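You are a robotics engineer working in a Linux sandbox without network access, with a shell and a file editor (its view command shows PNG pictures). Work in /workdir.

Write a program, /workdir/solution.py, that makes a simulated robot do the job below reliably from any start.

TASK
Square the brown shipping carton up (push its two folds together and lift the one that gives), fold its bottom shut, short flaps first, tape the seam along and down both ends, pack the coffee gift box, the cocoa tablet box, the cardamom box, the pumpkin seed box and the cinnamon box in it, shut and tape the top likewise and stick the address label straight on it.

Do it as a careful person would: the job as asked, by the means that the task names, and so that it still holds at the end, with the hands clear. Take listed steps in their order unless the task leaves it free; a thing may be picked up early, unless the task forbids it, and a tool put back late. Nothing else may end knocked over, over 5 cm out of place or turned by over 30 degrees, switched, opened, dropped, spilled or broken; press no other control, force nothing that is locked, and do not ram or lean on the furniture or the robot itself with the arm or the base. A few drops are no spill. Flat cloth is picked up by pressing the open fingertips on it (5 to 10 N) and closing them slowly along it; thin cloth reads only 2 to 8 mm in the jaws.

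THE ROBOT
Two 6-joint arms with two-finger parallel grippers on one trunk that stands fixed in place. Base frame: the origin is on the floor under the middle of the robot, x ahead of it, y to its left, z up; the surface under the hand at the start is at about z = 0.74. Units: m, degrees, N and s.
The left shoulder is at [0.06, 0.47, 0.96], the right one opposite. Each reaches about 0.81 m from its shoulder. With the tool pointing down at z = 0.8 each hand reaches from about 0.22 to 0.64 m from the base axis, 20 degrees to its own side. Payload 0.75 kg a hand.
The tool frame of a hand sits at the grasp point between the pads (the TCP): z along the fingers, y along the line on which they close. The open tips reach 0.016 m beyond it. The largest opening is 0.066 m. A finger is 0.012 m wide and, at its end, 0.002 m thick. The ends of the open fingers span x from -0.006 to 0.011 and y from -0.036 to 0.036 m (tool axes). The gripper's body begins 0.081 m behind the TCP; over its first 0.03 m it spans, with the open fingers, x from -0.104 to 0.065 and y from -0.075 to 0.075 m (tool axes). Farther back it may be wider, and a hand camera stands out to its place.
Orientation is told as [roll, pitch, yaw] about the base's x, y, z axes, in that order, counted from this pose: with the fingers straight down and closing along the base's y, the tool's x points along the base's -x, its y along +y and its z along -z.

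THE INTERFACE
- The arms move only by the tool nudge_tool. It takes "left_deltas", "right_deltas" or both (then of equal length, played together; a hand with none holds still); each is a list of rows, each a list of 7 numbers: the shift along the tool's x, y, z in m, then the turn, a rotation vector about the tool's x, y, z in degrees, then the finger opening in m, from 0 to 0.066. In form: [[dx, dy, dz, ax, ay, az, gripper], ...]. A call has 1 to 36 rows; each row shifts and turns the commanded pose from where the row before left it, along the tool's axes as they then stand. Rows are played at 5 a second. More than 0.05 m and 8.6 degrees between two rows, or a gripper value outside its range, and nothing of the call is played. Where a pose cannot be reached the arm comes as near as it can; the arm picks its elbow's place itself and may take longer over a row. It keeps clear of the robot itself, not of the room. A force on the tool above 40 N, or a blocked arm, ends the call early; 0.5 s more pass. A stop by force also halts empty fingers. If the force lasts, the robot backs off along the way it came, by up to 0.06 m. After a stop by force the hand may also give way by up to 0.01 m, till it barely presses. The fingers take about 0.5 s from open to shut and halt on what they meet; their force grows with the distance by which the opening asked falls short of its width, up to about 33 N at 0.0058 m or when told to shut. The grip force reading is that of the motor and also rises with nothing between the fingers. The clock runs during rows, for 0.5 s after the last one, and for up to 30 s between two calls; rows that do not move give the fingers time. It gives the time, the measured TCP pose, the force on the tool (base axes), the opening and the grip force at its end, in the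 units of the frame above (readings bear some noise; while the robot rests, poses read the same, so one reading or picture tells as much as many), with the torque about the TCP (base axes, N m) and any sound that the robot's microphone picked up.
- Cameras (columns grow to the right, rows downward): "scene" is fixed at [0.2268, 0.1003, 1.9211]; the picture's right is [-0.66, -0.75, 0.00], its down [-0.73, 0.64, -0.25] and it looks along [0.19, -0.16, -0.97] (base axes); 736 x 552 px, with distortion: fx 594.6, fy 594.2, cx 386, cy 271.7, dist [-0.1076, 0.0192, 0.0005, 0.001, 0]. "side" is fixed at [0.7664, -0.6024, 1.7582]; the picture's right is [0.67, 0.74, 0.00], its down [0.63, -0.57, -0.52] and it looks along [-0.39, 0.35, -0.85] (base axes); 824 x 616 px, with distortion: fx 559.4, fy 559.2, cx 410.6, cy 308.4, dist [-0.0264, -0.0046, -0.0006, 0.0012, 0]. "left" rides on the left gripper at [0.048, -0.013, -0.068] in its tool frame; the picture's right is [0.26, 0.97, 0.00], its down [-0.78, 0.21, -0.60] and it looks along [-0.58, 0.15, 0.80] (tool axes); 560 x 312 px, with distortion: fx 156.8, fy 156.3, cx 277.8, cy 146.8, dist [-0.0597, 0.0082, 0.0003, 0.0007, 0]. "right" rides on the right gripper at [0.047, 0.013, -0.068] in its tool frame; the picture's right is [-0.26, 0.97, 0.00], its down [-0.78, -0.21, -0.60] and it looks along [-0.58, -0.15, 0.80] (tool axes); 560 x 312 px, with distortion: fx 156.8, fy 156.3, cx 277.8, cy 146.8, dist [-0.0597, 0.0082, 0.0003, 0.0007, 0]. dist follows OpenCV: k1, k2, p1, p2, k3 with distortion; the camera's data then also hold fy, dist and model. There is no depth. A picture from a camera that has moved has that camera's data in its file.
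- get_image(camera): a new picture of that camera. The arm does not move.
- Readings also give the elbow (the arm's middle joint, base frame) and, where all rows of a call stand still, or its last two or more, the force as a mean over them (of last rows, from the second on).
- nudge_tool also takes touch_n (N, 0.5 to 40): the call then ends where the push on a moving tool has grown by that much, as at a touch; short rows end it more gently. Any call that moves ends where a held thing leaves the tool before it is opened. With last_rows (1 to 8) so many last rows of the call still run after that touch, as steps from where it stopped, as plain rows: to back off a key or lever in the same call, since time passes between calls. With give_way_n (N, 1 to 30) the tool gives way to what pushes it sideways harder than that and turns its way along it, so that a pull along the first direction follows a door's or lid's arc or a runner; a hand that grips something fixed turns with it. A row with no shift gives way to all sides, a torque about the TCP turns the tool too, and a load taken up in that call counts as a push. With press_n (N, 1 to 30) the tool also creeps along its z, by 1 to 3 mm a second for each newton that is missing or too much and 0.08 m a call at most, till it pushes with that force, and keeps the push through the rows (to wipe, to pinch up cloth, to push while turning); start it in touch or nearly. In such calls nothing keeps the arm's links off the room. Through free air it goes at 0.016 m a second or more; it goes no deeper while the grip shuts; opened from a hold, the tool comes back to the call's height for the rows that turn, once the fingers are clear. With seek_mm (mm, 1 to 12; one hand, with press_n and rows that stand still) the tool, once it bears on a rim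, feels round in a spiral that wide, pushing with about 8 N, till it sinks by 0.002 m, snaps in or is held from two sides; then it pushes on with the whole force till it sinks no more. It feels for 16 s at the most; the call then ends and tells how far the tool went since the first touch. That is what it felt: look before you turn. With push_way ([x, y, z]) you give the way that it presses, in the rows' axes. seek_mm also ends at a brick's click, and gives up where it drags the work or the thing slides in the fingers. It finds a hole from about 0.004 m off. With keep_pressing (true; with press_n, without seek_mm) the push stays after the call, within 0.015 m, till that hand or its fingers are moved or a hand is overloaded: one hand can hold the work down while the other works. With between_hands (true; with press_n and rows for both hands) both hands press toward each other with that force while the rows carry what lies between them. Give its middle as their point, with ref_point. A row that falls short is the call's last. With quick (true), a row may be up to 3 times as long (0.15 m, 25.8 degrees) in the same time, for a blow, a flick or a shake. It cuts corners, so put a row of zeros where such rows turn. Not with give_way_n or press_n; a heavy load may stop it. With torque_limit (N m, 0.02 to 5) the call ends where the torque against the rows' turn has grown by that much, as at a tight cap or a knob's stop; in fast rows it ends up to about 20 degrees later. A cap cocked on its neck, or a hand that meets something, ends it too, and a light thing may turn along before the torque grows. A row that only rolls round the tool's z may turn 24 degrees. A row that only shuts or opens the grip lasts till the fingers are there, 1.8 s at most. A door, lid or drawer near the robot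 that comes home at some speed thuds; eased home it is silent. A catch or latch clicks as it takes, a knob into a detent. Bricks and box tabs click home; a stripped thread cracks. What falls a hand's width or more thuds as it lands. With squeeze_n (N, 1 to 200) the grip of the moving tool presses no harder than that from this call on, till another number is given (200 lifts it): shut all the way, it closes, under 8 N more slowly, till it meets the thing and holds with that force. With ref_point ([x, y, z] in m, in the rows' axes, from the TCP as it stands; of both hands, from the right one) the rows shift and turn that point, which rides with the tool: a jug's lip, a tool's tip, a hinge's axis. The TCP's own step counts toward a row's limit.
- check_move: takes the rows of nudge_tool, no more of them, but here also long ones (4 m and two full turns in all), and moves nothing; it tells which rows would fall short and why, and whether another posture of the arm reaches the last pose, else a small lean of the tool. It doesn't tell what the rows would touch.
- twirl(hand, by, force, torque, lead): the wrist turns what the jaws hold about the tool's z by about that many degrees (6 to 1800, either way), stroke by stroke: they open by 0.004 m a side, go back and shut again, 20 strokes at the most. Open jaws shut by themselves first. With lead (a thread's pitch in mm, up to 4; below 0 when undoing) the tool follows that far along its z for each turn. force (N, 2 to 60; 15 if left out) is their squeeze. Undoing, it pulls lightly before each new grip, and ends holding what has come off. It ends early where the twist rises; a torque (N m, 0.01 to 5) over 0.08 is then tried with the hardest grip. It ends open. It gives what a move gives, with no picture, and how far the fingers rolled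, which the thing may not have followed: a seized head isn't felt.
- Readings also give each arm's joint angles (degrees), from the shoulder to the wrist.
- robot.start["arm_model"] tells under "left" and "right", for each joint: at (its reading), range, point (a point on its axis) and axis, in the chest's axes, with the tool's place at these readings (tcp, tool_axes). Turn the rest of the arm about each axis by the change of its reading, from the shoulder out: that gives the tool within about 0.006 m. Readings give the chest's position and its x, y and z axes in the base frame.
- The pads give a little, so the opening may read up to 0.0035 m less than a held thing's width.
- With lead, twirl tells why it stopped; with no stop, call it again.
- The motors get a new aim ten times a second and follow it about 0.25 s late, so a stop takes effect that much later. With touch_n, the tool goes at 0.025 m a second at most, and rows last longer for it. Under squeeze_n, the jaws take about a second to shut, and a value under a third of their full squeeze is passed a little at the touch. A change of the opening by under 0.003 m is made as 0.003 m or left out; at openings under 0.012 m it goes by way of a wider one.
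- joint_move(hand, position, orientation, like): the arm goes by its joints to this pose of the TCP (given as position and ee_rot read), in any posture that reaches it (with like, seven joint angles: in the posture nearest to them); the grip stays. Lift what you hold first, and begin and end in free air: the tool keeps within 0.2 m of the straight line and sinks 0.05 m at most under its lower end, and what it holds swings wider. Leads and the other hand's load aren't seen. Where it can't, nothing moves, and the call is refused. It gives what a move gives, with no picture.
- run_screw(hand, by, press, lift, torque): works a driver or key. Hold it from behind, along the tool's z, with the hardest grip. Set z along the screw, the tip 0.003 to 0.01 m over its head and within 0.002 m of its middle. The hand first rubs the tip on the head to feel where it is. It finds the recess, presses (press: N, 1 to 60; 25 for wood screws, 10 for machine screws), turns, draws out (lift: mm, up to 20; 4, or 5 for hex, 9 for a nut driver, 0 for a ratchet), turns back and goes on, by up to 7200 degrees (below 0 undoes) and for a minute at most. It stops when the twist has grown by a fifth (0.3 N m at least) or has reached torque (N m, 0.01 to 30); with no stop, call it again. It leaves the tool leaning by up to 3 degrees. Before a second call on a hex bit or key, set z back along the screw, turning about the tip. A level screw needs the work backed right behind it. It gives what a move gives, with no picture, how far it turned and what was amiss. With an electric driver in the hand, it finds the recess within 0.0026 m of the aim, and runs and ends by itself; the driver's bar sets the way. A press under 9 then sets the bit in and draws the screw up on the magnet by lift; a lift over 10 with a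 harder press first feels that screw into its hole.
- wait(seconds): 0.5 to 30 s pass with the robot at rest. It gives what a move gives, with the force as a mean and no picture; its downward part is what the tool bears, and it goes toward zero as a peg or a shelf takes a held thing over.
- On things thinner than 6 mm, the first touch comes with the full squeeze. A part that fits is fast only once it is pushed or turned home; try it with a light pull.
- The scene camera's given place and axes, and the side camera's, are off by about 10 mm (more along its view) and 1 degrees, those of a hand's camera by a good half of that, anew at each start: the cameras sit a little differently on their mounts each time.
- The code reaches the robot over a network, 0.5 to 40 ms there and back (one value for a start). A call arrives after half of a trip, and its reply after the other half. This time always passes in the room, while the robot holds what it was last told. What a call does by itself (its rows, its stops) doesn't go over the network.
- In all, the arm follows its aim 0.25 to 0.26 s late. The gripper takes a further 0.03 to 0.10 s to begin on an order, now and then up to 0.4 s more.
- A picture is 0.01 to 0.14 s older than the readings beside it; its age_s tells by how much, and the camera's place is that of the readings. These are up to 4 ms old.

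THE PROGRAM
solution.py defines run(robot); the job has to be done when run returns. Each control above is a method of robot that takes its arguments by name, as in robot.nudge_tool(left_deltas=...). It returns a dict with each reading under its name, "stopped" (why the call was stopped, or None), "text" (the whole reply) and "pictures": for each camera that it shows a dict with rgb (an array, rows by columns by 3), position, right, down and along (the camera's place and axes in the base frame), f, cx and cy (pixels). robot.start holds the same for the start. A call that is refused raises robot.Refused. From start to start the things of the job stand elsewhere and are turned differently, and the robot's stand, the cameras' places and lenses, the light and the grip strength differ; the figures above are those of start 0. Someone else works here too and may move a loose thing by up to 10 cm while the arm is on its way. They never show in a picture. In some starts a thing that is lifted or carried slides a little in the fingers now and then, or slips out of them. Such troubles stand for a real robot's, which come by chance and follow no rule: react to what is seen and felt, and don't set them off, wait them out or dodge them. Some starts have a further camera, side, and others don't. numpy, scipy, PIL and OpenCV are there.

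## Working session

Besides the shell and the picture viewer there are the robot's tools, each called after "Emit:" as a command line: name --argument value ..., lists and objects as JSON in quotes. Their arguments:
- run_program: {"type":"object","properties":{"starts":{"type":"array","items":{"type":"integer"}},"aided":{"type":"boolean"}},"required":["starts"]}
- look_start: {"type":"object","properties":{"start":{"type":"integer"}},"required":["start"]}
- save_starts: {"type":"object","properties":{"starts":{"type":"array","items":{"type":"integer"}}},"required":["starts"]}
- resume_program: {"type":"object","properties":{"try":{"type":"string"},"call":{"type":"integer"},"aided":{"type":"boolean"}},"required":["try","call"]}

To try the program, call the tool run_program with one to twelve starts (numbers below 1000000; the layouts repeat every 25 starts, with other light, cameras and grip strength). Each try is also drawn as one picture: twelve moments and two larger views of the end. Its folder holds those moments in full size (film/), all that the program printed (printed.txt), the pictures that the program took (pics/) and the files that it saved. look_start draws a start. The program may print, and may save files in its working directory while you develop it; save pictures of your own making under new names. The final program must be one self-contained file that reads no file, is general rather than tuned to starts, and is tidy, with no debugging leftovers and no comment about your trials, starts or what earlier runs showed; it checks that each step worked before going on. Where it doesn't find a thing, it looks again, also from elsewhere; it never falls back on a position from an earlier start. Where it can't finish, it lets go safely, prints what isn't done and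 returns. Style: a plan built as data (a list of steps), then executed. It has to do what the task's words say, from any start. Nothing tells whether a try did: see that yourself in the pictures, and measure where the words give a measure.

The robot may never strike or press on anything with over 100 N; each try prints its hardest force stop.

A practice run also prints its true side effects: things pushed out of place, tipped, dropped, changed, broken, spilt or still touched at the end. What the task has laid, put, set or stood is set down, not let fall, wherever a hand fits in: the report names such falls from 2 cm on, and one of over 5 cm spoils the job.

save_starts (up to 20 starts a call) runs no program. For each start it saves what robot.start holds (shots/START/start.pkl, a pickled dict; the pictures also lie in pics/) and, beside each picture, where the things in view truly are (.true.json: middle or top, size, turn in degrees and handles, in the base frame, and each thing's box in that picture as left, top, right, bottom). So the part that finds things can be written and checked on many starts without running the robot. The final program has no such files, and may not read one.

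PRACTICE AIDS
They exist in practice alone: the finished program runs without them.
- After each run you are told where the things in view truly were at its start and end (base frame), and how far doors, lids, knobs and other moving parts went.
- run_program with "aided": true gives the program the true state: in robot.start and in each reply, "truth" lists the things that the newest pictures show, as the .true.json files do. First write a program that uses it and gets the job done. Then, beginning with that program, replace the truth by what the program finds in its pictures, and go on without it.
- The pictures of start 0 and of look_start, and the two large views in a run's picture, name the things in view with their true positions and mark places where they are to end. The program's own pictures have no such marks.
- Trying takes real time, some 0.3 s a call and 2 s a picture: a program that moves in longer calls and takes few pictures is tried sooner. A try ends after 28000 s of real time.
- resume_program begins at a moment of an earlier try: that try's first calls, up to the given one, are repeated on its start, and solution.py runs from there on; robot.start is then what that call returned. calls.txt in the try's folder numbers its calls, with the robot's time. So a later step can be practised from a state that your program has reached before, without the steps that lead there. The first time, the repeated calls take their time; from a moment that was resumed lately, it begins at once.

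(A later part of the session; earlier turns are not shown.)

```bash
cd /workdir; cat src/a_geometry.py src/b_motion.py
```

```text
"""Assembles a flat shipping carton, packs five boxes in it, tapes it shut and labels it.

Lengths are in metres and angles in degrees, in the robot's base frame.
"""
import re
from collections import namedtuple
from functools import partial

import cv2
import numpy as np
from scipy import ndimage
from scipy.optimize import least_squares
from scipy.spatial import cKDTree
from scipy.spatial.transform import Rotation

# --------------------------------------------------------------------------- geometry

X, Y, Z = np.eye(3)
DOWN = np.diag([-1.0, 1.0, -1.0])  # tool axes with the fingers straight down
TABLE = 0.74
TIP = 0.016  # the fingertips reach this far beyond the tool's centre point
OPEN = 0.066

Pose = namedtuple("Pose", "p R gap", defaults=(None, None))  # None keeps that part as it is


class Trouble(Exception):
    """A step did not work."""


def require(condition, complaint):
    if not condition:
        raise Trouble(complaint)


def vec(*values):
    return np.array(values, float)


def norm(v):
    return float(np.linalg.norm(v))


def unit(v):
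    return np.asarray(v, float) / norm(v)


def sin(angle):
    return np.sin(np.radians(angle))


def cos(angle):
    return np.cos(np.radians(angle))


def tan(angle):
    return np.tan(np.radians(angle))


def wrap(angle, period=360):
    return (angle + period / 2) % period - period / 2


def heading(yaw):
    return vec(cos(yaw), sin(yaw), 0)


def yaw_of(v):
    return float(np.degrees(np.arctan2(v[1], v[0])))


def flat(p):
    return vec(p[0], p[1], 0)


def rot_x(a):
    return np.array([[1, 0, 0], [0, cos(a), -sin(a)], [0, sin(a), cos(a)]])


def rot_y(a):
    return np.array([[cos(a), 0, sin(a)], [0, 1, 0], [-sin(a), 0, cos(a)]])


def rot_z(a):
    return np.array([[cos(a), -sin(a), 0], [sin(a), cos(a), 0], [0, 0, 1]])


def rotvec(R):
    return Rotation.from_matrix(R).as_rotvec(degrees=True)


def rotation(v):
    return cv2.Rodrigues(np.radians(np.asarray(v, float)))[0]


def aim(z, x=None, y=None):
    """Tool axes with the fingers along z and the tool's x (or y) as near as can be to x (or y)."""
    z = unit(z)
    if y is None:
        y = np.cross(z, x)
    y = unit(y - z * (z @ y))
    return np.column_stack([np.cross(y, z), y, z])


def pointing(yaw, pitch, flip=1):
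    """Tool axes pointing toward yaw and pitch below level, the fingers side by side."""
    return aim(heading(yaw) * cos(pitch) - Z * sin(pitch), y=flip * heading(yaw + 90))


def tips_at(point, R, gap=None):
    return Pose(point - TIP * R[:, 2], R, gap)


def backed(pose, distance, gap=None):
    """The pose drawn back along its fingers."""
    return Pose(pose.p - distance * pose.R[:, 2], pose.R, pose.gap if gap is None else gap)


def shifted(pose, offset, gap=None):
    return Pose(pose.p + offset, pose.R, pose.gap if gap is None else gap)


def between(a, b, share):
    return Pose(a.p + (b.p - a.p) * share, a.R @ rotation(rotvec(a.R.T @ b.R) * share), b.gap)


def ramp(value, low, high):
    return np.clip((value - low) / (high - low), 0, 1)


def grid(*ranges):
    return np.stack(np.meshgrid(*ranges, indexing="ij"), -1).reshape(-1, len(ranges))


def block(centre, axes, half):
    """A cuboid as four rows: its centre and its three half edges."""
    return np.vstack([centre, (axes * half).T])


def span(low, high):
    return block(np.add(low, high) / 2, np.eye(3), np.abs(np.subtract(high, low)) / 2)


def placed(blocks, origin, axes):
    blocks = np.asarray(blocks) @ axes.T
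    blocks[:, 0] += origin
    return blocks


class Guess:
    """Numbers that pictures are to pin down, and how far off they may be beforehand."""

    def __init__(self, value, spread):
        self.value, self.prior, self.spread = vec(*value), vec(*value), vec(*spread)


# --------------------------------------------------------------------------- arms

SIDES = ("left", "right")
JOINT_MIN = vec(-175, -104, 2, -175, -105, -175)
JOINT_MAX = vec(175, 70, 178, 175, 126, 175)
ELBOW = vec(0.06, 0, 0.3)  # from the shoulder, with the upper arm upright
FOREARM = 0.3
HAND = 0.1997  # from the wrist to the tool's centre point
REACH = 0.565  # the wrist is kept this near to the shoulder
FRICTION = vec(0.15, 0.8, 0.36, 0.12, 0.17, 0.2)  # how far each joint trails its command
SAG_WRIST = vec(0, 2.7, 0.8, 0, 0, 0)  # how far it sags for each metre of lever to the wrist
SAG_HAND = vec(0, 0.7, 1.0, 1.8, 1.5, 0)  # and from there to the fingers
GIVE = vec(0.32, 0.32, 0.17, 0.72, 0.3, 3)  # how far it gives for each newton metre
ROWS_PER_CALL = 36
Posture = namedtuple("Posture", "q gap", defaults=(OPEN,))
PARKED = Posture((-30, -40, 120, 0, 90, 0))  # out of the scene camera's view of the table


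def hand_blocks(gap):
    """Fingers, then the body of a hand, in the tool's axes."""
    fingers = [span((-wide, way * gap / 2, start), (wide, way * (gap / 2 + thick), end)) for way in (1, -1)
               for wide, thick, start, end in ((0.011, 0.008, 0, TIP), (0.019, 0.018, -0.025, 0), (0.029, 0.028, -0.08, -0.025))]
    return np.array(fingers + [span((-0.025, -0.075, -0.107), (0.025, 0.075, -0.081)),
                               span((-0.113, -0.023, -0.145), (-0.04, 0.023, -0.098)),
                               span((0.03, -0.03, -0.1), (0.065, 0.03, -0.075)),
                               span((-0.045, -0.03, -0.235), (0.035, 0.03, -0.1))])


def hand_at(pose):
    return placed(hand_blocks(pose.gap), pose.p, pose.R)


def link_block(start, end, across, half):
    return block((start + end) / 2, aim(end - start, y=across), (half, half, norm(end - start) / 2 + half))


class Arm:
    """One arm: its kinematics, its readings and what it has been told."""

    def __init__(self, side):
        self.side = side
        self.sign = 1 if side == "right" else -1
        self.shoulder = vec(0.06, -0.47 * self.sign, 0.96)
        self.offsets = Guess([0] * 6, [1.5, 1, 1.5, 2.5, 2.5, 2.5])  # of the joints from their readings
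        self.seat = Guess([0] * 6, [0.007, 0.007, 0.004, 0.25, 0.25, 0.01])  # shift and tilt of the shoulder
        self.mount = Guess([0] * 6, [0.004, 0.004, 0.006, 0.6, 0.6, 0.6])  # shift and turn of the hand camera
        self.told = self.q = self.gap = self.squeeze = None  # as read
        self.goal_q = self.goal_gap = None  # where it is meant to be
        self.sent = None  # the commanded pose that brings it there
        self.way = np.zeros(6)  # in which sense each joint moved last
        self.trim = np.zeros(6)  # what a load adds to the joints' sag
        self.adrift = False  # whether the robot's command may differ from the one sent

    def read(self, reply):
        angles = Rotation.from_euler("xyz", reply[self.side + "_ee_rot"], degrees=True)
        self.told = Pose(vec(*reply[self.side + "_position"]), angles.as_matrix() @ DOWN)
        self.q = np.delete(vec(*reply[self.side + "_joint angles"]), 2)
        self.gap, self.squeeze = reply[self.side + "_finger_gap"], reply[self.side + "_grip_force"]

    @property
    def pose(self):
        return self.corrected(self.told, self.q)

    @property
    def goal(self):
        return self.pose_at(self.goal_q, self.goal_gap)

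    @property
    def tips(self):
        return self.pose.p + TIP * self.pose.R[:, 2]

    @property
    def lag(self):
        """How far the tool stands off its goal, which is how hard it presses."""
        return self.pose.p - self.goal.p

    def ideal(self, q):
        """Elbow, wrist and tool points from the shoulder, the tool's axes and the joints' axes of a faultless arm."""
        s = self.sign
        turret = rot_z(s * q[0])
        forearm = turret @ rot_y(q[1] + q[2])
        twisted = forearm @ rot_z(s * q[3])
        R = twisted @ rot_y(q[4]) @ rot_z(s * q[5])
        elbow = turret @ rot_y(q[1]) @ ELBOW
        wrist = elbow + FOREARM * forearm[:, 2]
        axes = np.array([s * Z, turret[:, 1], turret[:, 1], s * forearm[:, 2], twisted[:, 1], s * R[:, 2]])
        return np.array([elbow, wrist, wrist + HAND * R[:, 2]]), R, axes

    def links(self, q):
        """Elbow, wrist and tool points and the tool's axes when the joints read q."""
        points, R, _ = self.ideal(q + self.offsets.value)
        tilt = rotation(self.seat.value[3:])
        return points @ tilt.T + self.shoulder + self.seat.value[:3], tilt @ R

    def pose_at(self, q, gap=None):
        points, R = self.links(q)
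        return Pose(points[2], R, gap)

    def corrected(self, told, q):
        (points, R, _), real = self.ideal(q), self.pose_at(q)
        return Pose(real.p + told.p - self.shoulder - points[2], real.R @ R.T @ told.R)

    def blocks(self, q, gap):
        """The hand's blocks, then forearm and upper arm."""
        (elbow, wrist, tool), R = self.links(q)
        across = heading(self.sign * q[0] + 90)
        return np.vstack([hand_at(Pose(tool, R, gap)),
                          [link_block(elbow, wrist, across, 0.033), link_block(self.shoulder, elbow, across, 0.04)]])

    def reach(self, pose):
        return norm(pose.p - HAND * pose.R[:, 2] - self.shoulder - self.seat.value[:3])

    def eased(self, pose):
        """The pose, leaned about its fingertips as far toward the shoulder as it takes to reach it."""
        if self.reach(pose) <= REACH:
            return pose
        fingers, length = pose.R[:, 2], HAND + TIP
        tips = pose.p + TIP * fingers
        ray = tips - self.shoulder - self.seat.value[:3]
        most = np.arccos(min((ray @ ray + length ** 2 - REACH ** 2) / (2 * norm(ray) * length), 1))
        lean = np.degrees(np.arccos(fingers @ unit(ray)) - most)
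        return tips_at(tips, rotation(lean * unit(np.cross(fingers, ray))) @ pose.R, pose.gap)

    def joints_for(self, pose, near=None):
        """Joint readings for the pose, with the wrist nearest to near or least twisted; None if it is too far away."""
        s, tilt = self.sign, rotation(self.seat.value[3:])
        w = (pose.p - HAND * pose.R[:, 2] - self.shoulder - self.seat.value[:3]) @ tilt
        upper, slant = norm(ELBOW), np.degrees(np.arctan2(ELBOW[0], ELBOW[2]))
        c = (w @ w - upper ** 2 - FOREARM ** 2) / (2 * upper * FOREARM)
        if abs(c) > 1:
            return None
        bend = np.degrees(np.arccos(c))
        lean = np.degrees(np.arctan2(np.hypot(w[0], w[1]), w[2])
                          - np.arctan2(FOREARM * sin(bend), upper + FOREARM * c))
        M = (tilt @ rot_z(yaw_of(w)) @ rot_y(lean + bend)).T @ pose.R
        twist, roll = yaw_of(M[:, 2]), yaw_of((-M[2, 0], M[2, 1]))
        pitch = np.degrees(np.arccos(np.clip(M[2, 2], -1, 1)))
        arm = (s * yaw_of(w), lean - slant, bend + slant)
        both = (vec(*arm, s * twist, pitch, s * roll), vec(*arm, s * twist + 180, -pitch, s * roll + 180))
        return min((wrap(q - self.offsets.value) for q in both),
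                   key=lambda q: abs(q[3]) + 10 * max(-35 - q[4], 0) if near is None else np.abs(wrap(q - near))[3:].sum())

    def along_line(self, start, end, q, count):
        """Joint readings from q on, in so many steps along the straight way between two poses."""
        angles = [q]
        for share in np.arange(1, count + 1) / count:
            angles.append(self.joints_for(between(start, end, share), angles[-1]))
            require(within_limits(angles[-1]), f"the {self.side} arm cannot follow the way to {end.p.round(2)}")
        return np.array(angles)

    def ways_along(self, path):
        """With the wrist bent either way: how far the joints keep off their limits along the poses, and the first posture."""
        path = [self.eased(pose) for pose in path]
        q = self.joints_for(path[0])
        for angles in ([q], [self.joints_for(path[0], wrap(q + (0, 0, 0, 180, -2 * q[4], 180)))]):
            for pose in path[1:]:
                angles.append(angles[-1] + wrap(self.joints_for(pose, angles[-1]) - angles[-1]))
            yield np.minimum(angles - JOINT_MIN, JOINT_MAX - angles)[:, 3:].min(), Posture(tuple(angles[0]), path[0].gap)

    def start_of(self, path):
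        return max(self.ways_along(path))[1]

    def can_reach(self, pose, margin=4, reach=0.585):
        return self.reach(pose) < reach and within_limits(self.joints_for(pose), margin)

    def pushing(self, pose, force):
        """The pose to aim at so that the fingertips push with that force when they are held in the pose."""
        q = self.joints_for(self.eased(pose), self.goal_q)
        (elbow, wrist, tool), R, axes = self.ideal(q)
        levers = tool + TIP * R[:, 2] - np.array([0 * Z, 0 * Z, elbow, wrist, wrist, wrist])
        return self.pose_at(q + GIVE * (np.cross(axes, levers) @ force), pose.gap)

    def command_for(self, q, way):
        """The pose to command so that the soft joints come to rest at q."""
        (elbow, wrist, tool), _, axes = self.ideal(q)
        hubs = np.array([0 * Z, 0 * Z, elbow, wrist, wrist, wrist])
        lift = SAG_WRIST * np.cross(axes, wrist - hubs)[:, 2] + SAG_HAND * np.cross(axes, tool - wrist)[:, 2]
        points, R, _ = self.ideal(np.clip(q + lift + FRICTION * way + self.trim, JOINT_MIN + 0.5, JOINT_MAX - 0.5))
        return Pose(self.shoulder + points[2], R)

    def row_to(self, q, gap):
        """The next row of a nudge, which takes the arm on to the joint angles q."""
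        self.way = np.clip(self.way + (q - self.goal_q) / 0.15, -1, 1)
        self.goal_q, self.goal_gap = q, gap
        new, old = self.command_for(q, self.way), self.sent
        shift, turn = old.R.T @ (new.p - old.p), rotvec(old.R.T @ new.R)
        shift *= min(1, 0.049 / max(norm(shift), 1e-9))
        turn *= min(1, 8.5 / max(norm(turn), 1e-9))
        self.sent = Pose(old.p + old.R @ shift, old.R @ rotation(turn))
        return [*map(float, shift), *map(float, turn), float(np.clip(gap, 0, OPEN))]

    def rest_where_it_is(self, gap):
        """After a stop the robot's command is the pose at which it stands."""
        self.goal_q, self.goal_gap, self.sent, self.adrift = self.q, gap, self.told, True


def within_limits(q, margin=0):
    return q is not None and bool((q > JOINT_MIN + margin).all() and (q < JOINT_MAX - margin).all())


class Rig:
    """Moves both arms along paths of poses."""

    def __init__(self, robot):
        self.robot = robot
        self.arms = {side: Arm(side) for side in SIDES}
        self.left, self.right = self.arms.values()
        self.sounds = []
        for arm in self.arms.values():
            arm.read(robot.start)
            arm.rest_where_it_is(OPEN)

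    def call(self, name, **arguments):
        reply = getattr(self.robot, name)(**arguments)
        if "left_position" in reply:
            for arm in self.arms.values():
                arm.read(reply)
        for heard in re.findall(r"heard: (.*)", reply["text"]):
            self.sounds += re.findall(r"\w+", heard)
        for side in re.findall(r"(left|right) hand out of reach", reply["text"]):
            self.arms[side].adrift = True
        return reply

    def anchor(self, side):
        """Tell an arm in free air its pose outright, as rows only ever add to the pose commanded before."""
        arm = self.arms[side]
        if arm.adrift or np.abs(arm.goal_q - arm.q).max() > 8:
            pose = arm.command_for(arm.goal_q, arm.way)
            angles = Rotation.from_matrix(pose.R @ DOWN).as_euler("xyz", degrees=True)
            try:
                self.call("joint_move", hand=side, position=pose.p.tolist(), orientation=angles.tolist(),
                          like=np.insert(arm.goal_q, 2, 0).tolist())
                arm.sent, arm.adrift = pose, False
            except self.robot.Refused:
                pass

    def leap(self, arm, posture):
        """Go to a posture through a straight wrist, where rows would leave open which way it bends."""
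        arm.goal_q = vec(*posture.q)
        self.anchor(arm.side)
        require(np.abs(arm.goal_q - arm.q).max() < 15, f"the {arm.side} arm has not come to its posture")

    def plan(self, paths, step, turn, by_joints):
        """Joint angles and finger openings, row by row, for paths that both arms follow together."""
        rows = {side: [] for side in paths}
        here = {side: (self.arms[side].goal, self.arms[side].goal_q) for side in paths}
        for index in range(max(map(len, paths.values()))):
            legs, count = {}, 1
            for side, path in paths.items():
                arm, (start, q0) = self.arms[side], here[side]
                end = path[min(index, len(path) - 1)]
                if isinstance(end, Posture):
                    end, q1 = arm.pose_at(vec(*end.q), end.gap), vec(*end.q)
                else:
                    end = arm.eased(Pose(*(old if new is None else new for old, new in zip(start, end))))
                    q1 = arm.joints_for(end)
                require(not by_joints or within_limits(q1), f"the {side} arm cannot reach {end.p.round(2)}")
                samples = [arm.pose_at(q) for q in np.linspace(q0, q1, 13)] if by_joints else [start, end]
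                pace = max(max(norm(b.p - a.p) / step, norm(rotvec(a.R.T @ b.R)) / turn)
                           for a, b in zip(samples, samples[1:]))
                count = max(count, int(np.ceil(max(pace * (len(samples) - 1), by_joints and np.abs(q1 - q0).max() / 12))))
                legs[side] = start, end, q0, q1
            for count in (count, 2 * count, 3 * count):
                parts = {side: np.linspace(q0, q1, count + 1) if by_joints else self.arms[side].along_line(start, end, q0, count)
                         for side, (start, end, q0, q1) in legs.items()}
                fastest = max(np.abs(np.diff(part, axis=0)).max() for part in parts.values())
                if fastest < 16:
                    break
            require(fastest < 60, "a wrist cannot follow its way")
            for side, (_, end, _, _) in legs.items():
                rows[side] += [(q, end.gap) for q in parts[side][1:]]
                here[side] = end, parts[side][-1]
        return rows

    def play(self, rows):
        """Play planned rows; returns why the robot stopped, or None."""
        while len(next(iter(rows.values()))):
            deltas = {side + "_deltas": [self.arms[side].row_to(*row) for row in part[:ROWS_PER_CALL]]
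                      for side, part in rows.items()}
            stopped, done = self.call("nudge_tool", **deltas)["stopped"], ROWS_PER_CALL
            if stopped:
                at = re.search(r"row (\d+)", stopped)
                done = min(int(at.group(1)) if at else done, len(next(iter(deltas.values()))))
                for side, part in rows.items():
                    self.arms[side].rest_where_it_is(part[max(done - 1, 0)][1])
                if "left the tool" not in stopped:
                    return stopped
                rows = {side: part[:done] + part[max(done - 1, 0):] for side, part in rows.items()}
            rows = {side: part[done:] for side, part in rows.items()}
        return None

    def move(self, left=None, right=None, step=0.025, turn=6, rest=1, by_joints=False):
        """Move to a pose or through a list of poses, by at most step and turn a row, and rest some rows."""
        paths = {side: path if isinstance(path, list) else [path]
                 for side, path in zip(SIDES, (left, right)) if path is not None}
        rows = self.plan(paths, step, turn, by_joints)
        return self.play({side: part + part[-1:] * rest for side, part in rows.items()})

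    def swing(self, left=None, right=None):
        """Move through free air by the joints."""
        stopped = self.move(left, right, step=0.04, turn=8, rest=2, by_joints=True)
        require(not stopped, f"an arm was stopped on its way: {stopped}")
        for side, path in zip(SIDES, (left, right)):
            if path is not None:
                self.anchor(side)

    def move_one(self, arm, path, **pace):
        return self.move(**{arm.side: path}, **pace)

    def swing_one(self, arm, path):
        self.swing(**{arm.side: path})

    def follow(self, pairs, **pace):
        """Move both hands through a list of pairs of poses."""
        return self.move(*map(list, zip(*pairs)), **pace)

    def back_off(self, distance, gap=None):
        self.move(*(backed(arm.goal, distance, gap) for arm in self.arms.values()))

    def grip(self, rest=4, **gaps):
        self.move(**{side: Pose(None, None, gap) for side, gap in gaps.items()}, rest=rest)

    def settle(self, *sides, tries=2):
        """In free air, take out what the arms stand off their goals."""
        for side in sides or SIDES:
            self.anchor(side)
        for _ in range(tries):
            rows = {}
            for side in sides or SIDES:
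                arm = self.arms[side]
                error = arm.goal_q - arm.q
                if norm(arm.lag) > 0.0015 or np.abs(error[3:]).max() > 0.7:
                    arm.trim = np.clip(arm.trim + error, -4, 4)
                    arm.way = np.where(np.abs(error) > 0.12, np.sign(error), arm.way)
                    rows[side] = [(arm.goal_q, arm.goal_gap)] * 2
            if rows:
                self.play(rows)
```

```bash
cd /workdir; cat src/e_job.py src/z_plan.py; cat runs/112_start11/log.txt | head -40; ls runs/112_start11 runs/112_start11/film
```

```text
# --------------------------------------------------------------------------- the job and its survey

SURVEY = ((0, 35, 75, 55, 80, 115), (-5, 10, 120, 65, 80, -30), (50, 45, 45, 0, 95, 15),
          (45, 0, 130, 25, 10, -20), (80, 55, 30, -45, 105, -100), (80, 5, 125, -65, 55, -75))
FOUND = 0.55  # this share of a thing's outline or look has to match
CROSS = np.array([Z, X + Z, Z - X])  # the middle and both ends of a block's top
Taken = namedtuple("Taken", "arm name pose")


class Job:
    """The robot and what is known of the things."""
    site = property(lambda self: self.carton.site)

    def __init__(self, robot):
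        self.rig = Rig(robot)
        self.eyes = Eyes(self.rig)
        self.near_edge = None  # of the table
        self.carton = None
        self.loose = {"tape gun": Shape(lying_gun, ("red", "not red"), (0.45, 0, 0), LOOSE),
                      "address label": Shape(lying_label, ("white", "not white"), (0.45, 0, 0), LOOSE),
                      **{name: Shape(partial(lying_box, box.size), ("not table", "table"), (0.45, 0, 0), LOOSE)
                         for name, box in BOXES.items()}}  # what lies on the table
        self.looks = {}  # of the boxes' tops
        self.taken = None  # which arm holds which of these, and in what pose it took it
        self.stroke = None  # of the tape gun

    def obstacles(self, names):
        """The blocks that those loose things take up; the label stands for its feeder."""
        bulk = {"address label": standing_feeder, "tape gun": partial(lying_gun, blocks=GUN_BULK)}
        return np.vstack([np.zeros((0, 4, 3))] + [bulk.get(name, self.loose[name].build)(*self.loose[name].value) for name in names])

    def all_but(self, name):
        return np.vstack([self.obstacles(self.loose.keys() - {name}), self.carton.blocks, [PLATE]])

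    def room_for(self, site, left=None, right=None, margin=0.015):
        """The nearest site to that one where the carton, and hands in those poses, are in reach and clear of the loose things."""
        hands = [(arm, pose) for arm, pose in zip(self.rig.arms.values(), (left, right)) if pose]
        blocks = np.vstack([Carton(site).blocks] + [hand_at(pose) for _, pose in hands])
        shifts = grid(np.arange(-0.08, 0.035, 0.01), np.arange(-0.08, 0.145, 0.01), [0])
        shifts = shifts[site.centre[0] + shifts[:, 0] > self.near_edge + 0.075]
        strain = vec(*(sum(max(arm.reach(shifted(pose, shift)) - REACH, 0) for arm, pose in hands) for shift in shifts))
        room = np.minimum(clearance(blocks, np.vstack([self.obstacles(self.loose), [PLATE]]), shifts), margin)
        return site._replace(centre=site.centre + shifts[np.argmin(np.linalg.norm(shifts * (1.5, 1, 1), axis=1) + 3 * strain - 10 * room)])

    def inspect(self, *shapes, far=0.12, turn=32):
        """Look at the carton from both hands and from above, and keep the shape that suits best; returns the view from above."""
        self.rig.swing(*(Pose(vec(0.29, -0.02 - 0.33 * arm.sign, 1.09), rot_z(68 * arm.sign) @ DOWN, OPEN)
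                         for arm in self.rig.arms.values()))
        views = [self.eyes.look(camera) for camera in ("scene", *SIDES)]

        def suits(shape):
            search(views[0], shape, around(shape, far, 0.01, turn, 4), 0.01)
            sightings = fit([(view, shape) for view in views], [shape, *(view.guesses[-1] for view in views[1:])], (10, 5, 3))
            report(self, shape, views, sightings)
            return match(sightings)

        merits = [suits(shape) for shape in shapes]
        require(max(merits) > 0.4, "the carton does not look as it should")
        self.carton = shapes[np.argmax(merits)]
        self.update(views[0])
        return views[0]

    def glance(self, flaps=SHUT):
        """Follow up from above where the standing carton has slid to; returns the view, if the carton shows in it."""
        view, shape = self.eyes.look(), Carton(self.site, flaps, 1, 0)
        sightings = fit([(view, shape)], [shape], (16, 8, 3))
        report(self, shape, [view], sightings)
        if match(sightings) > 0.4:
            self.carton = shape
            return view
        return None

    def confirm(self, view, name):
        """Whether the view shows a loose thing about where it is thought to be; puts it where it shows."""
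        shape, before = self.loose[name], self.loose[name].value.copy()
        places = around(shape, 0.012, 0.004, 12, 4)
        merit = recognise(view, shape, self.looks[name], places) if name in self.looks else search(view, shape, places, 0.006)
        confirmed(self, name, view, merit)
        put(shape, shape.value if merit > FOUND else before)
        return merit > FOUND

    def spot(self, view, name, known):
        """Look for a loose thing all over the table, but where the carton and the known things are; returns its match."""
        shape, spots = self.loose[name], partial(spots_of, view, [self.carton.blocks, self.obstacles(known)], self.near_edge)
        if name == "tape gun":
            return search(view, shape, turned(spots("red", 0.78), np.arange(0, 360, 8)), 0.008)
        if name == "address label":
            return search(view, shape, turned(spots("white", 0.815), np.arange(90, 270, 8)), 0.006)
        tops = spots("not table", TABLE + BOXES[name].size[2])
        if name in self.looks:
            return recognise(view, shape, self.looks[name], turned(tops, np.arange(0, 360, 12)))
        return search(view, shape, turned(tops, np.arange(0, 180, 12)), 0.006, BOXES[name].colour)

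    def update(self, view, anew=False):
        """Follow up the loose things whose places are in sight, or else all, the clearest first; returns those found."""
        before = {name: shape.value.copy() for name, shape in self.loose.items()}
        sought = [name for name, shape in self.loose.items() if anew or view.shows(shape.blocks[0, 0] + CROSS @ shape.blocks[0, 1:]).all()]
        found = [name for name in sought if self.confirm(view, name)]
        for least in (0.8, 0.65, FOUND):
            for name in sought:
                if name not in found and self.spot(view, name, found) > least:
                    found.append(name)
        for name, shape in self.loose.items():
            put(shape, shape.value if name in found else before[name])
            if name in found and name in BOXES and name not in self.looks:
                self.looks[name] = top_colours(view, shape, shape.value[None])[0]
        return found

    def hover_over(self, name, arm, grasp, height):
        """Bring the hand over a loose thing, wherever it has been put meanwhile; returns the pose in which to take it."""
        shape, move = self.loose[name], partial(self.rig.swing_one, arm)
        for attempt in range(4):
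            move(PARKED)
            self.update(self.eyes.look(), anew=attempt > 0)
            aimed, centre, yaw = grasp(shape), shape.centre, shape.yaw
            move([backed(aimed, 0.12), backed(aimed, height)])
            self.rig.settle(arm.side)
            view = self.eyes.look(arm.side)
            if self.confirm(view, name):
                sightings = fit([(view, shape)], [shape], (8, 4, 3))
                seen(self, name, view, sightings)
                turn = rot_z(shape.yaw - yaw)
                return Pose(shape.centre + turn @ (aimed.p - centre), turn @ aimed.R, aimed.gap)
            move(backed(aimed, 0.12))
        raise Trouble(f"the {name} is not to be found")


def survey(job):
    """Find the things and, from pictures of them in many postures, the faults of the arms and cameras."""
    rig, eyes = job.rig, job.eyes
    rig.swing(PARKED, PARKED)
    before = eyes.look()
    job.near_edge, job.carton = table_edge(before), Carton(Site(vec(0.45, 0.05, 0), 0, LYING, 2), wall_doubt=0)
    search(before, job.carton, around(job.carton, 0.24, 0.015, 44, 4), 0.012)
    require(match(fit([(before, job.carton)], [job.carton, eyes.scene], (8, 4, 3))) > 0.5, "the flat carton is not to be seen")
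    marks = [job.carton] + [job.loose[name] for name in job.update(before, anew=True)]
    views = []
    for side in SIDES:
        for q in SURVEY:
            rig.swing(**{side: Posture(q)})
            views.append(eyes.look(side))
        rig.swing(**{side: PARKED})
    after = eyes.look()
    marks = [shape for shape in marks if match([Sighting(after, shape, 3)]) > 0.8 * match([Sighting(before, shape, 3)])]
    require(job.carton in marks, "the carton has been moved")
    require(calibrate(job, views, after, marks), "the pictures from the hands do not agree with the one from above")
    job.near_edge = table_edge(after)
    job.update(after, anew=True)


def calibrate(job, views, scene, marks):
    arms, fingers = job.rig.arms.values(), [(view, Fingers()) for view in views]
    fit(fingers, [arm.mount for arm in arms], (22, 12, 5))
    guesses = [job.eyes.scene, *marks, *(guess for arm in arms for guess in (arm.offsets, arm.seat))]
    fit([(view, job.carton) for view in views] + [(scene, shape) for shape in marks], guesses, (36, 20, 10))
    guesses += [arm.mount for arm in arms] + [view.guesses[-1] for view in views]
    sightings = fit([(view, shape) for view in views + [scene] for shape in marks] + fingers, guesses, (6, 3))
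    return all(match([s for s in sightings if s.view.arm is arm and s.shape is job.carton]) > 0.5 for arm in arms)


# --------------------------------------------------------------------------- after a mishap

def withdraw(job, arm):
    """Lift a hand clear of the carton; one that carries nothing is opened and drawn back first."""
    if job.taken and job.taken.arm is arm:
        lowest = roller_of(arm.pose)[2] - 0.04 if job.taken.name == "tape gun" else arm.tips[2]
    else:
        job.rig.grip(**{arm.side: min(arm.gap + 0.025, OPEN)})
        job.rig.move_one(arm, backed(arm.goal, 0.025), step=0.008)
        lowest = arm.tips[2]
    job.rig.move_one(arm, shifted(arm.goal, max(1.02 - lowest, 0) * Z), step=0.012)


def put_back(job):
    """Lay down what a hand still holds where it was taken."""
    if not job.taken:
        return
    arm, name, pose = job.taken
    if name == "tape gun" and holds_gun(arm):
        put_gun_back(job)
    elif name == "address label" or arm.gap > 0.01:
        job.rig.swing_one(arm, shifted(pose, 0.12 * Z, 0))
        job.rig.move_one(arm, pose._replace(gap=0), step=0.008)
        job.rig.move_one(arm, [pose, backed(pose, 0.06), shifted(backed(pose, 0.06), 0.1 * Z)], step=0.008)
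    job.taken = None
    arm.trim[:] = 0


def park(job):
    job.rig.swing(*(None if job.taken and job.taken.arm is arm else PARKED for arm in job.rig.arms.values()))


def let_go(job):
    """Get both hands empty and out of the way, as far as that can be done."""
    rig = job.rig
    moves = [partial(withdraw, job, arm) for arm in rig.arms.values() if norm(arm.goal_q - PARKED.q) > 1]
    for move in moves + [partial(put_back, job), partial(park, job)]:
        try:
            move()
        except (Trouble, rig.robot.Refused) as trouble:
            print("While letting go:", trouble)


def review(job):
    """Find out afresh where the carton is and how its flaps stand."""
    require(not job.taken, "a hand is not empty")
    site = job.site
    if site.level == LYING:
        shapes = [Carton(site._replace(opening=angle), wall_doubt=6) for angle in (2, 12, 24)]
    else:
        shapes = [Carton(site, flaps, 8, 8) for flaps in (UP, (10, 10, 40, 40), (10, 10, 90, 90), SHUT)]
    job.inspect(*shapes, far=0.18, turn=44)
    job.rig.swing(PARKED, PARKED)


# --------------------------------------------------------------------------- the plan

ATTEMPTS = 4
PACKING_SITE = Site(vec(0.4, 0, 0), 157, ON_BOTTOM)
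SLOTS = {"coffee gift box": Slot(-0.056, -0.038, 0, 22, (23, -17)),
         "cocoa tablet box": Slot(0.056, -0.038, 0, 22, (0,)),
         "cardamom box": Slot(0.045, 0.036, 0, 20, (6,)),
         "pumpkin seed box": Slot(-0.052, 0.036, 0, 20, (23, -20)),
         "cinnamon box": Slot(-0.052, 0.03, 0.032, 16, (21, -20))}
TAPING = [take_gun, tape_far_end, tape_seam, tape_near_end, put_gun_back, check_tape]

# Each stage begins and ends with empty hands. After a mishap it begins anew, and steps that are done pass by themselves.
PLAN = [("find the things", [survey]),
        ("square the carton up", [make_room, open_carton, stand_carton_up, square_carton]),
        ("fold the bottom's short flaps", [fold_bottom_short_flaps]),
        ("shut and tape the bottom", [partial(move_carton, site=WORK_SITE), fold_long_flaps, *TAPING]),
        ("turn the carton over", [partial(roll_carton, site=Site(vec(0.4, -0.025, 0), 162, ON_END), grip=(-0.025, 0.012)),
                                  partial(roll_carton, site=PACKING_SITE, grip=(-0.036, 0.025)),
                                  partial(move_carton, site=PACKING_SITE)]),
        *((f"pack the {name}", [partial(pack_box, name=name, slot=slot)]) for name, slot in SLOTS.items()),
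        ("shut and tape the top", [partial(move_carton, site=WORK_SITE._replace(level=ON_BOTTOM)),
                                   partial(fold_top_short_flaps, along=0.06), partial(fold_long_flaps, along=0.06), *TAPING]),
        ("stick the label on", [take_label, stick_label]),
        ("rub the label on", [rub_label])]


def carry_out(job, steps):
    """Go through the steps of a stage, anew after each mishap; returns whether they have all worked."""
    for attempt in range(ATTEMPTS):
        try:
            if attempt and survey not in steps:
                review(job)
            for step in steps:
                step(job)
            return True
        except Exception as trouble:
            print("Trouble:", trouble)
            let_go(job)
    return False


def run(robot):
    job = Job(robot)
    for index, (_, steps) in enumerate(PLAN):
        if not carry_out(job, steps):
            print("Not done:", "; ".join(name for name, _ in PLAN[index:]))
            return
    print("The carton is packed, taped and labelled.")
MARK 0 survey
  confirm 4 tape scene 0.00
  confirm 4 addr scene 0.00
  confirm 4 coff scene 0.16
  confirm 4 card scene 0.17
  confirm 4 pump scene 0.17
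  confirm 4 cinn scene 0.14
  confirm 4 coco scene 0.17
  gauge [1 7] 0.67 edge 0.216 tape [4 0] 0.6 addr [-2 -2] 0.3 coff [-1 -4] 2.3 card [-2 -5] 1.3 pump [ 0 -1] 1.0 cinn [-2 -1] -1.3 coco [-2 -3] 1.3
   left [-1.1 -0.5  0.   1.6 -0.2  3.7] [-6  6 -3] [-0.2  0.4] [ 5 -1  0]
   right [ 0.5 -0.3 -0.3  0.7  1.4 -0.3] [ 4  3 -6] [ 0.1 -0.2] [-6 -1 -4]
done 31s 31 STALE th=2 o [346 184 742] yaw=2.9 tilt=0 roll=90 lag [-2 -2  4] [-2  1  0]
MARK 31 make_room
done 0s 31 STALE th=2 o [346 184 742] yaw=2.9 tilt=0 roll=90 lag [-2 -2  4] [-2  1  0]
MARK 31 open_carton
push 39 | [324 304 740] lag [-2 13 -5] F [-6 27 -4] | [ 349 -110  742] lag [  9 -22 -11] F [ -1 -27  -2]
lift 40 | [326 303 741] lag [-1  9 -3] F [-1 16 -1] | [347 -98 804] lag [  9 -16  -8] F [ -1 -19  -1]
wide 41 | [418 165 802] lag [1 2 2] F [-9  7  3] | [430 -90 890] lag [ 0 -3  0] F [-8 -9  0]
wide 41  th=100 o [441  46 774] yaw=3.0 tilt=16 roll=90 lag [1 2 2] [ 0 -3  0]
  seen 47 [427 165] [ 3 32  0  0  0  0] err [-1  0] yaw -0.1 th 0.4 match 0.80 0.69 0.90
  seen 47 [427 165] [ 3 32  0  0  0  0] err [-1  0] yaw -0.1 th 0.4 match 0.80 0.69 0.90
done 3s 47  th=32 o [428 165 742] yaw=2.9 tilt=0 roll=90 lag [-3  2  1] [-1  1 -1]
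MARK 47 stand_carton_up
pinch 0.0026 50  th=23 o [462 182 794] yaw=3.1 tilt=24 roll=66 bb=-8 lag [-2  2  5] [  1  -1 -10]
hang [310 -10   0] 51  th=40 c [329  -8 900] yaw=105.1 tilt=14 roll=14 bb=-16 bt=-6 lag [-2  2  6] [ 1 -1 10]
up 0.025 52  th=40 c [327  -7 899] yaw=105.3 tilt=13 roll=13 bb=-15 bt=-10 lag [-2  2  6] [ 1  1 22]
  seen 58 [ 174 -101] [84 33  1 -1  2 -1] err [-46 -88] yaw 68.9 th 0.6 match 0.40 0.00 0.07
  seen 58 [ 187 -114] [103  45  -5   1  -2   0] err [ -33 -101] yaw 87.8 th 11.6 match 0.33 0.00 0.06
  seen 58 [363  -7] [-34  36   0   0   0   0] err [143   7] yaw -49.2 th 3.2 match 0.01 0.03 0.20
TROUBLE 58 stand_carton_up the carton does not look as it should
at 58  th=33 o [220 -13 812] yaw=14.9 tilt=27 roll=64 bb=-5 lag [-2  2  6] [ 0 -4 -2]
PRINT Trouble: the carton does not look as it should
MARK 58 let_go
done 0s 65  th=33 o [220 -14 812] yaw=14.9 tilt=27 roll=64 bb=-5 lag [-2 -1  2] [-4 -2  0]
MARK 65 review
  seen 69 [243   0] [19 26  0  0  0  0] err [22 14] yaw 4.2 th -7.0 match 0.08 0.03 0.27
  seen 69 [242 -11] [17 32  0  0  0  0] err [21  2] yaw 2.5 th -1.1 match 0.08 0.16 0.30
  seen 69 [240 -13] [18 32  0  0  0  0] err [19  1] yaw 2.7 th -0.4 match 0.07 0.16 0.31
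TROUBLE 69 review the carton does not look as it should
at 69  th=33 o [221 -13 812] yaw=14.9 tilt=27 roll=64 bb=-5 lag [-3  3  1] [ 0 -2 -2]
runs/112_start11:
calls.txt
film
film.png
fit047.jpg
fit058.jpg
fit069.jpg
fit080.jpg
lib.py
log.txt
marks.pkl
pics
printed.txt
replies.pkl
solution.py

runs/112_start11/film:
00_0s.png
01_30s.png
02_56s.png
03_71s.png
04_87s.png
05_103s.png
06_117s.png
07_140s.png
08_160s.png
09_177s.png
10_197s.png
11_213s.png
```

```bash
cd /workdir; cat src/d_things.py; sed -n 44,58p runs/112_start11/calls.txt | cut -c1-200
```

```text
# --------------------------------------------------------------------------- the things of the job

LENGTH, WIDTH, FLAP, SHEET = 0.24, 0.17, 0.085, 0.0035  # the carton
LONG_HINGE, SHORT_HINGE = 0.051, 0.047  # from the middle of its walls
LYING = TABLE + SHEET / 2  # the level of the front wall while the carton lies on it
ON_FLAPS = TABLE + LONG_HINGE + FLAP  # the level of the walls' middle, as the carton stands
ON_END = TABLE + (LENGTH + SHEET) / 2
ON_BOTTOM = TABLE + LONG_HINGE + SHEET / 2
UP, SHORTS_IN, SHUT = (0, 0, 0, 0), (0, 0, 90, 90), (90, 90, 90, 90)  # the front, back, right and left upper flaps
Box = namedtuple("Box", "size colour")  # the colour is the mean of its top
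BOXES = {"coffee gift box": Box((0.1, 0.054, 0.04), (-0.1, -0.33, -0.08)),
         "cardamom box": Box((0.07, 0.046, 0.03), (-0.18, -0.16, 0.07)),
         "pumpkin seed box": Box((0.075, 0.048, 0.032), (0.12, -0.47, 0.28)),
         "cinnamon box": Box((0.09, 0.04, 0.028), (0.42, -0.42, 0.11)),
         "cocoa tablet box": Box((0.095, 0.052, 0.036), (0.37, -0.3, -0.17))}
PLATE = span((-0.3, -0.7, TABLE), (0.185, 0.7, 0.83))  # on which the arms stand
LOOSE = (0.03, 0.03, 10)  # how far a thing may be off the place where it is looked for


def carton_blocks(opening, bottom_flaps=(0,) * 4, top_flaps=(0,) * 4):
    """Walls and flaps about the front wall's middle: x toward the top, y along that wall and z toward the back wall."""
    side = vec(0, -cos(opening), sin(opening))
    walls = ((0 * Y, Y, LENGTH, LONG_HINGE), (WIDTH * side, -Y, LENGTH, LONG_HINGE),
             ((WIDTH * side - LENGTH * Y) / 2, -side, WIDTH, SHORT_HINGE),
             ((WIDTH * side + LENGTH * Y) / 2, side, WIDTH, SHORT_HINGE))
    blocks = []
    for (middle, along, length, hinge), *angles in zip(walls, bottom_flaps, top_flaps):
        inward = vec(0, -along[2], along[1])
        blocks.append([middle, hinge * X, length / 2 * along, SHEET / 2 * inward])
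        for way, angle in zip((-X, X), angles):
            out, face = way * cos(angle) + inward * sin(angle), inward * cos(angle) - way * sin(angle)
            blocks.append([middle + hinge * way + FLAP / 2 * out, FLAP / 2 * out, (length / 2 - 0.002) * along,
                           SHEET / 2 * face])
    return np.array(blocks)


def placed_carton(level, x, y, yaw, opening, *upper_flaps):
    if level == LYING:
        return placed(carton_blocks(opening), vec(x, y, level), rot_z(yaw))
    along, across = heading(yaw), heading(yaw - 90)
    front = vec(x, y, level) - WIDTH / 2 * heading(yaw + opening - 180)
    axes = np.column_stack([-along, -Z, across] if level == ON_END else [-Z, along, across])
    return placed(carton_blocks(opening, upper_flaps, SHUT if level == ON_BOTTOM else UP), front, axes)


class Site(namedtuple("Site", "centre yaw level opening", defaults=(90,))):
    """Where the carton is; as it stands, 'along' runs with its seam and 'across' toward its back wall."""
    along = property(lambda self: heading(self.yaw))
    across = property(lambda self: heading(self.yaw + self.opening - 180))

    def at(self, along, across, up):
        return self.centre + along * self.along + across * self.across + (self.level + up) * Z


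class Carton(Shape):
    """The carton at a site with its upper flaps folded in by some angles, and by how much its angles are in doubt."""
    site = property(lambda self: Site(self.centre, self.yaw, self.level, self.value[3]))
    flaps = property(lambda self: self.value[4:])

    def __init__(self, site, flaps=UP, wall_doubt=3, flap_doubt=4):
        self.level, lies = site.level, site.level == LYING
        super().__init__(partial(placed_carton, site.level), ("card", "table" if lies else "not card"),
                         (*site.centre[:2], site.yaw, site.opening, *flaps), (*LOOSE, wall_doubt, *[0 if lies else flap_doubt] * 4))


def clearance(blocks, obstacles, shifts=np.zeros((1, 3))):
    """For each shift of the blocks, how far they keep from the obstacles that stand as high; negative if they overlap."""
    ways = np.array([heading(yaw) for yaw in range(0, 360, 10)] + [-Z]).T
    own, other = (way * part[:, 0] @ ways + np.abs(part[:, 1:] @ ways).sum(1) for way, part in ((1, blocks), (-1, obstacles)))
    return -(own[:, None] + other + (shifts @ ways)[:, None, None]).min(3).max((1, 2))


def disc_blocks(centre, radius, half_height):
    return [block(centre, rot_z(turn), (radius * cos(11.25), radius * sin(11.25), half_height))
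            for turn in np.arange(0, 180, 22.5)]


# The tape gun about the middle of its handle: x toward the roller, z along the roll's axis.
GUN_REDS = np.array([span((-0.062, -0.01, -0.0135), (0.062, 0.01, 0.0135)), *disc_blocks(vec(0.1245, 0.024, 0.023), 0.0385, 0.001)])
GUN_TAPE = np.array([span((0.17, -0.04, -0.023), (0.23, -0.014, 0.027)), *disc_blocks(vec(0.2313, -0.031, 0.002), 0.019, 0.025),
                     *disc_blocks(vec(0.1275, 0.024, 0.002), 0.052, 0.025)])
GUN_BULK = np.array([GUN_REDS[0], span((0.07, -0.028, -0.029), (0.178, 0.076, 0.029)), span((0.178, -0.04, -0.029), (0.242, 0.01, 0.029))])
GUN_LEVEL = TABLE + 0.029


def lying_gun(x, y, yaw, blocks=GUN_REDS):
    return placed(blocks, vec(x, y, GUN_LEVEL), rot_z(yaw))


def lying_box(size, x, y, yaw):
    return block(vec(x, y, TABLE + size[2] / 2), rot_z(yaw), vec(*size) / 2)[None]


def lying_label(x, y, yaw, z=0.815):
    return block(vec(x, y, z), rot_z(yaw), (0.057, 0.038, 0.0002))[None]


def standing_feeder(x, y, yaw):
    return np.vstack([placed([span((-0.085, -0.06, 0), (0.033, 0.06, 0.075))], vec(x, y, TABLE), rot_z(yaw)), lying_label(x, y, yaw)])


def put(shape, place):
    shape.value[:len(place)] = shape.prior[:len(place)] = place


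def around(shape, far, step, turn, turn_step):
    """Places (x, y, yaw) within some distance and angle of the shape's."""
    near = np.arange(-far, far + step / 2, step)
    return shape.value[:3] + grid(near, near, np.arange(-turn, turn + turn_step / 2, turn_step))


def turned(spots, yaws):
    return np.c_[np.repeat(spots[:, :2], len(yaws), axis=0), np.tile(yaws, len(spots))]


def top_colours(view, box, places):
    """For each place, the colours that the view has where the box's top would be."""
    top = box.blocks[0]
    face = grid(np.linspace(-0.85, 0.85, 13), np.linspace(-0.8, 0.8, 7)) @ top[1:3] @ rot_z(box.yaw) + (top[0, 2] + top[3, 2]) * Z
    soft = cv2.GaussianBlur(view.colours, (0, 0), 0.003 * view.focal[0] / norm(view.eye - top[0]))
    return view.sample(soft, view.project(laid(face, places)))


def search(view, shape, places, grain, colour=None):
    """Put the shape at that one of the places which suits the view best, and fit it there; returns its match."""
    if not len(places):
        return 0
    scores = likelihoods(view, shape, places, grain)
    if colour:
        scores -= 0.02 * np.minimum((((top_colours(view, shape, places).mean(1) - colour) / (0.07, 0.07, 0.2)) ** 2).sum(1), 40)
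    put(shape, places[np.argmax(scores)])
    return match(fit([(view, shape)], [shape], (8, 4, 3)))


def recognise(view, box, look, places):
    """Put the box near that one of the places where its top looks most as it did from above; returns how much alike, up to 1."""
    if not len(places):
        return 0
    for step in (0.003, 0.001, 0.001):
        colours = top_colours(view, box, places)
        seen, known = colours - colours.mean(1, keepdims=True), look - look.mean(0)
        alike = (seen * known).sum((1, 2)) / np.sqrt((seen ** 2).sum((1, 2)) * (known ** 2).sum() + 1e-3)
        if not view.arm:
            alike *= ramp(np.linalg.norm((colours - look).mean(1)[:, :2], axis=1), 0.4, 0.08)
        put(box, places[np.argmax(alike)])
        places = around(box, 2 * step, step, 2000 * step, 1000 * step)
    return max(alike.max(), 0) ** 2


def spots_of(view, taken, near_edge, colour, z, step=0.008):
    """Points at the height z over the table, round which the view has the colour and none of the blocks taken."""
    spots = grid(np.arange(near_edge + 0.01, 0.78, step), np.arange(-0.7, 0.7, step), [z])
    spots = spots[evidence(view, colour, spots[:, None] + grid([-0.007, 0, 0.007], [-0.007, 0, 0.007], [0])) > 0.7]
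    spots = spots[evidence(view, "table", spots[:, None] + [0.1 * heading(yaw) for yaw in range(0, 360, 20)]) > 0.25]
    return spots[~covers(np.vstack(taken), view.eye, spots - view.eye)]


def table_edge(view):
    """The x at which the table begins."""
    xs = np.arange(0.4, 0.18, -0.002)
    blue = view.sample(view.shade("table"), view.project(grid(xs, np.arange(-0.55, 0.55, 0.02), [TABLE]).reshape(len(xs), -1, 3)))
    return xs[np.argmax(np.append(blue.mean(1)[:-1] < 0.15, True))]
44 131.6 s nudge_tool
45 131.6 s get_image
46 131.8 s get_image
47 131.8 s get_image
48 140.5 s nudge_tool
49 141.4 s nudge_tool
50 145.6 s nudge_tool
51 152.4 s nudge_tool
52 153.5 s nudge_tool
53 155.2 s nudge_tool
54 156.8 s nudge_tool
55 159.5 s nudge_tool
56 159.5 s get_image
57 159.7 s get_image
58 159.7 s get_image
```

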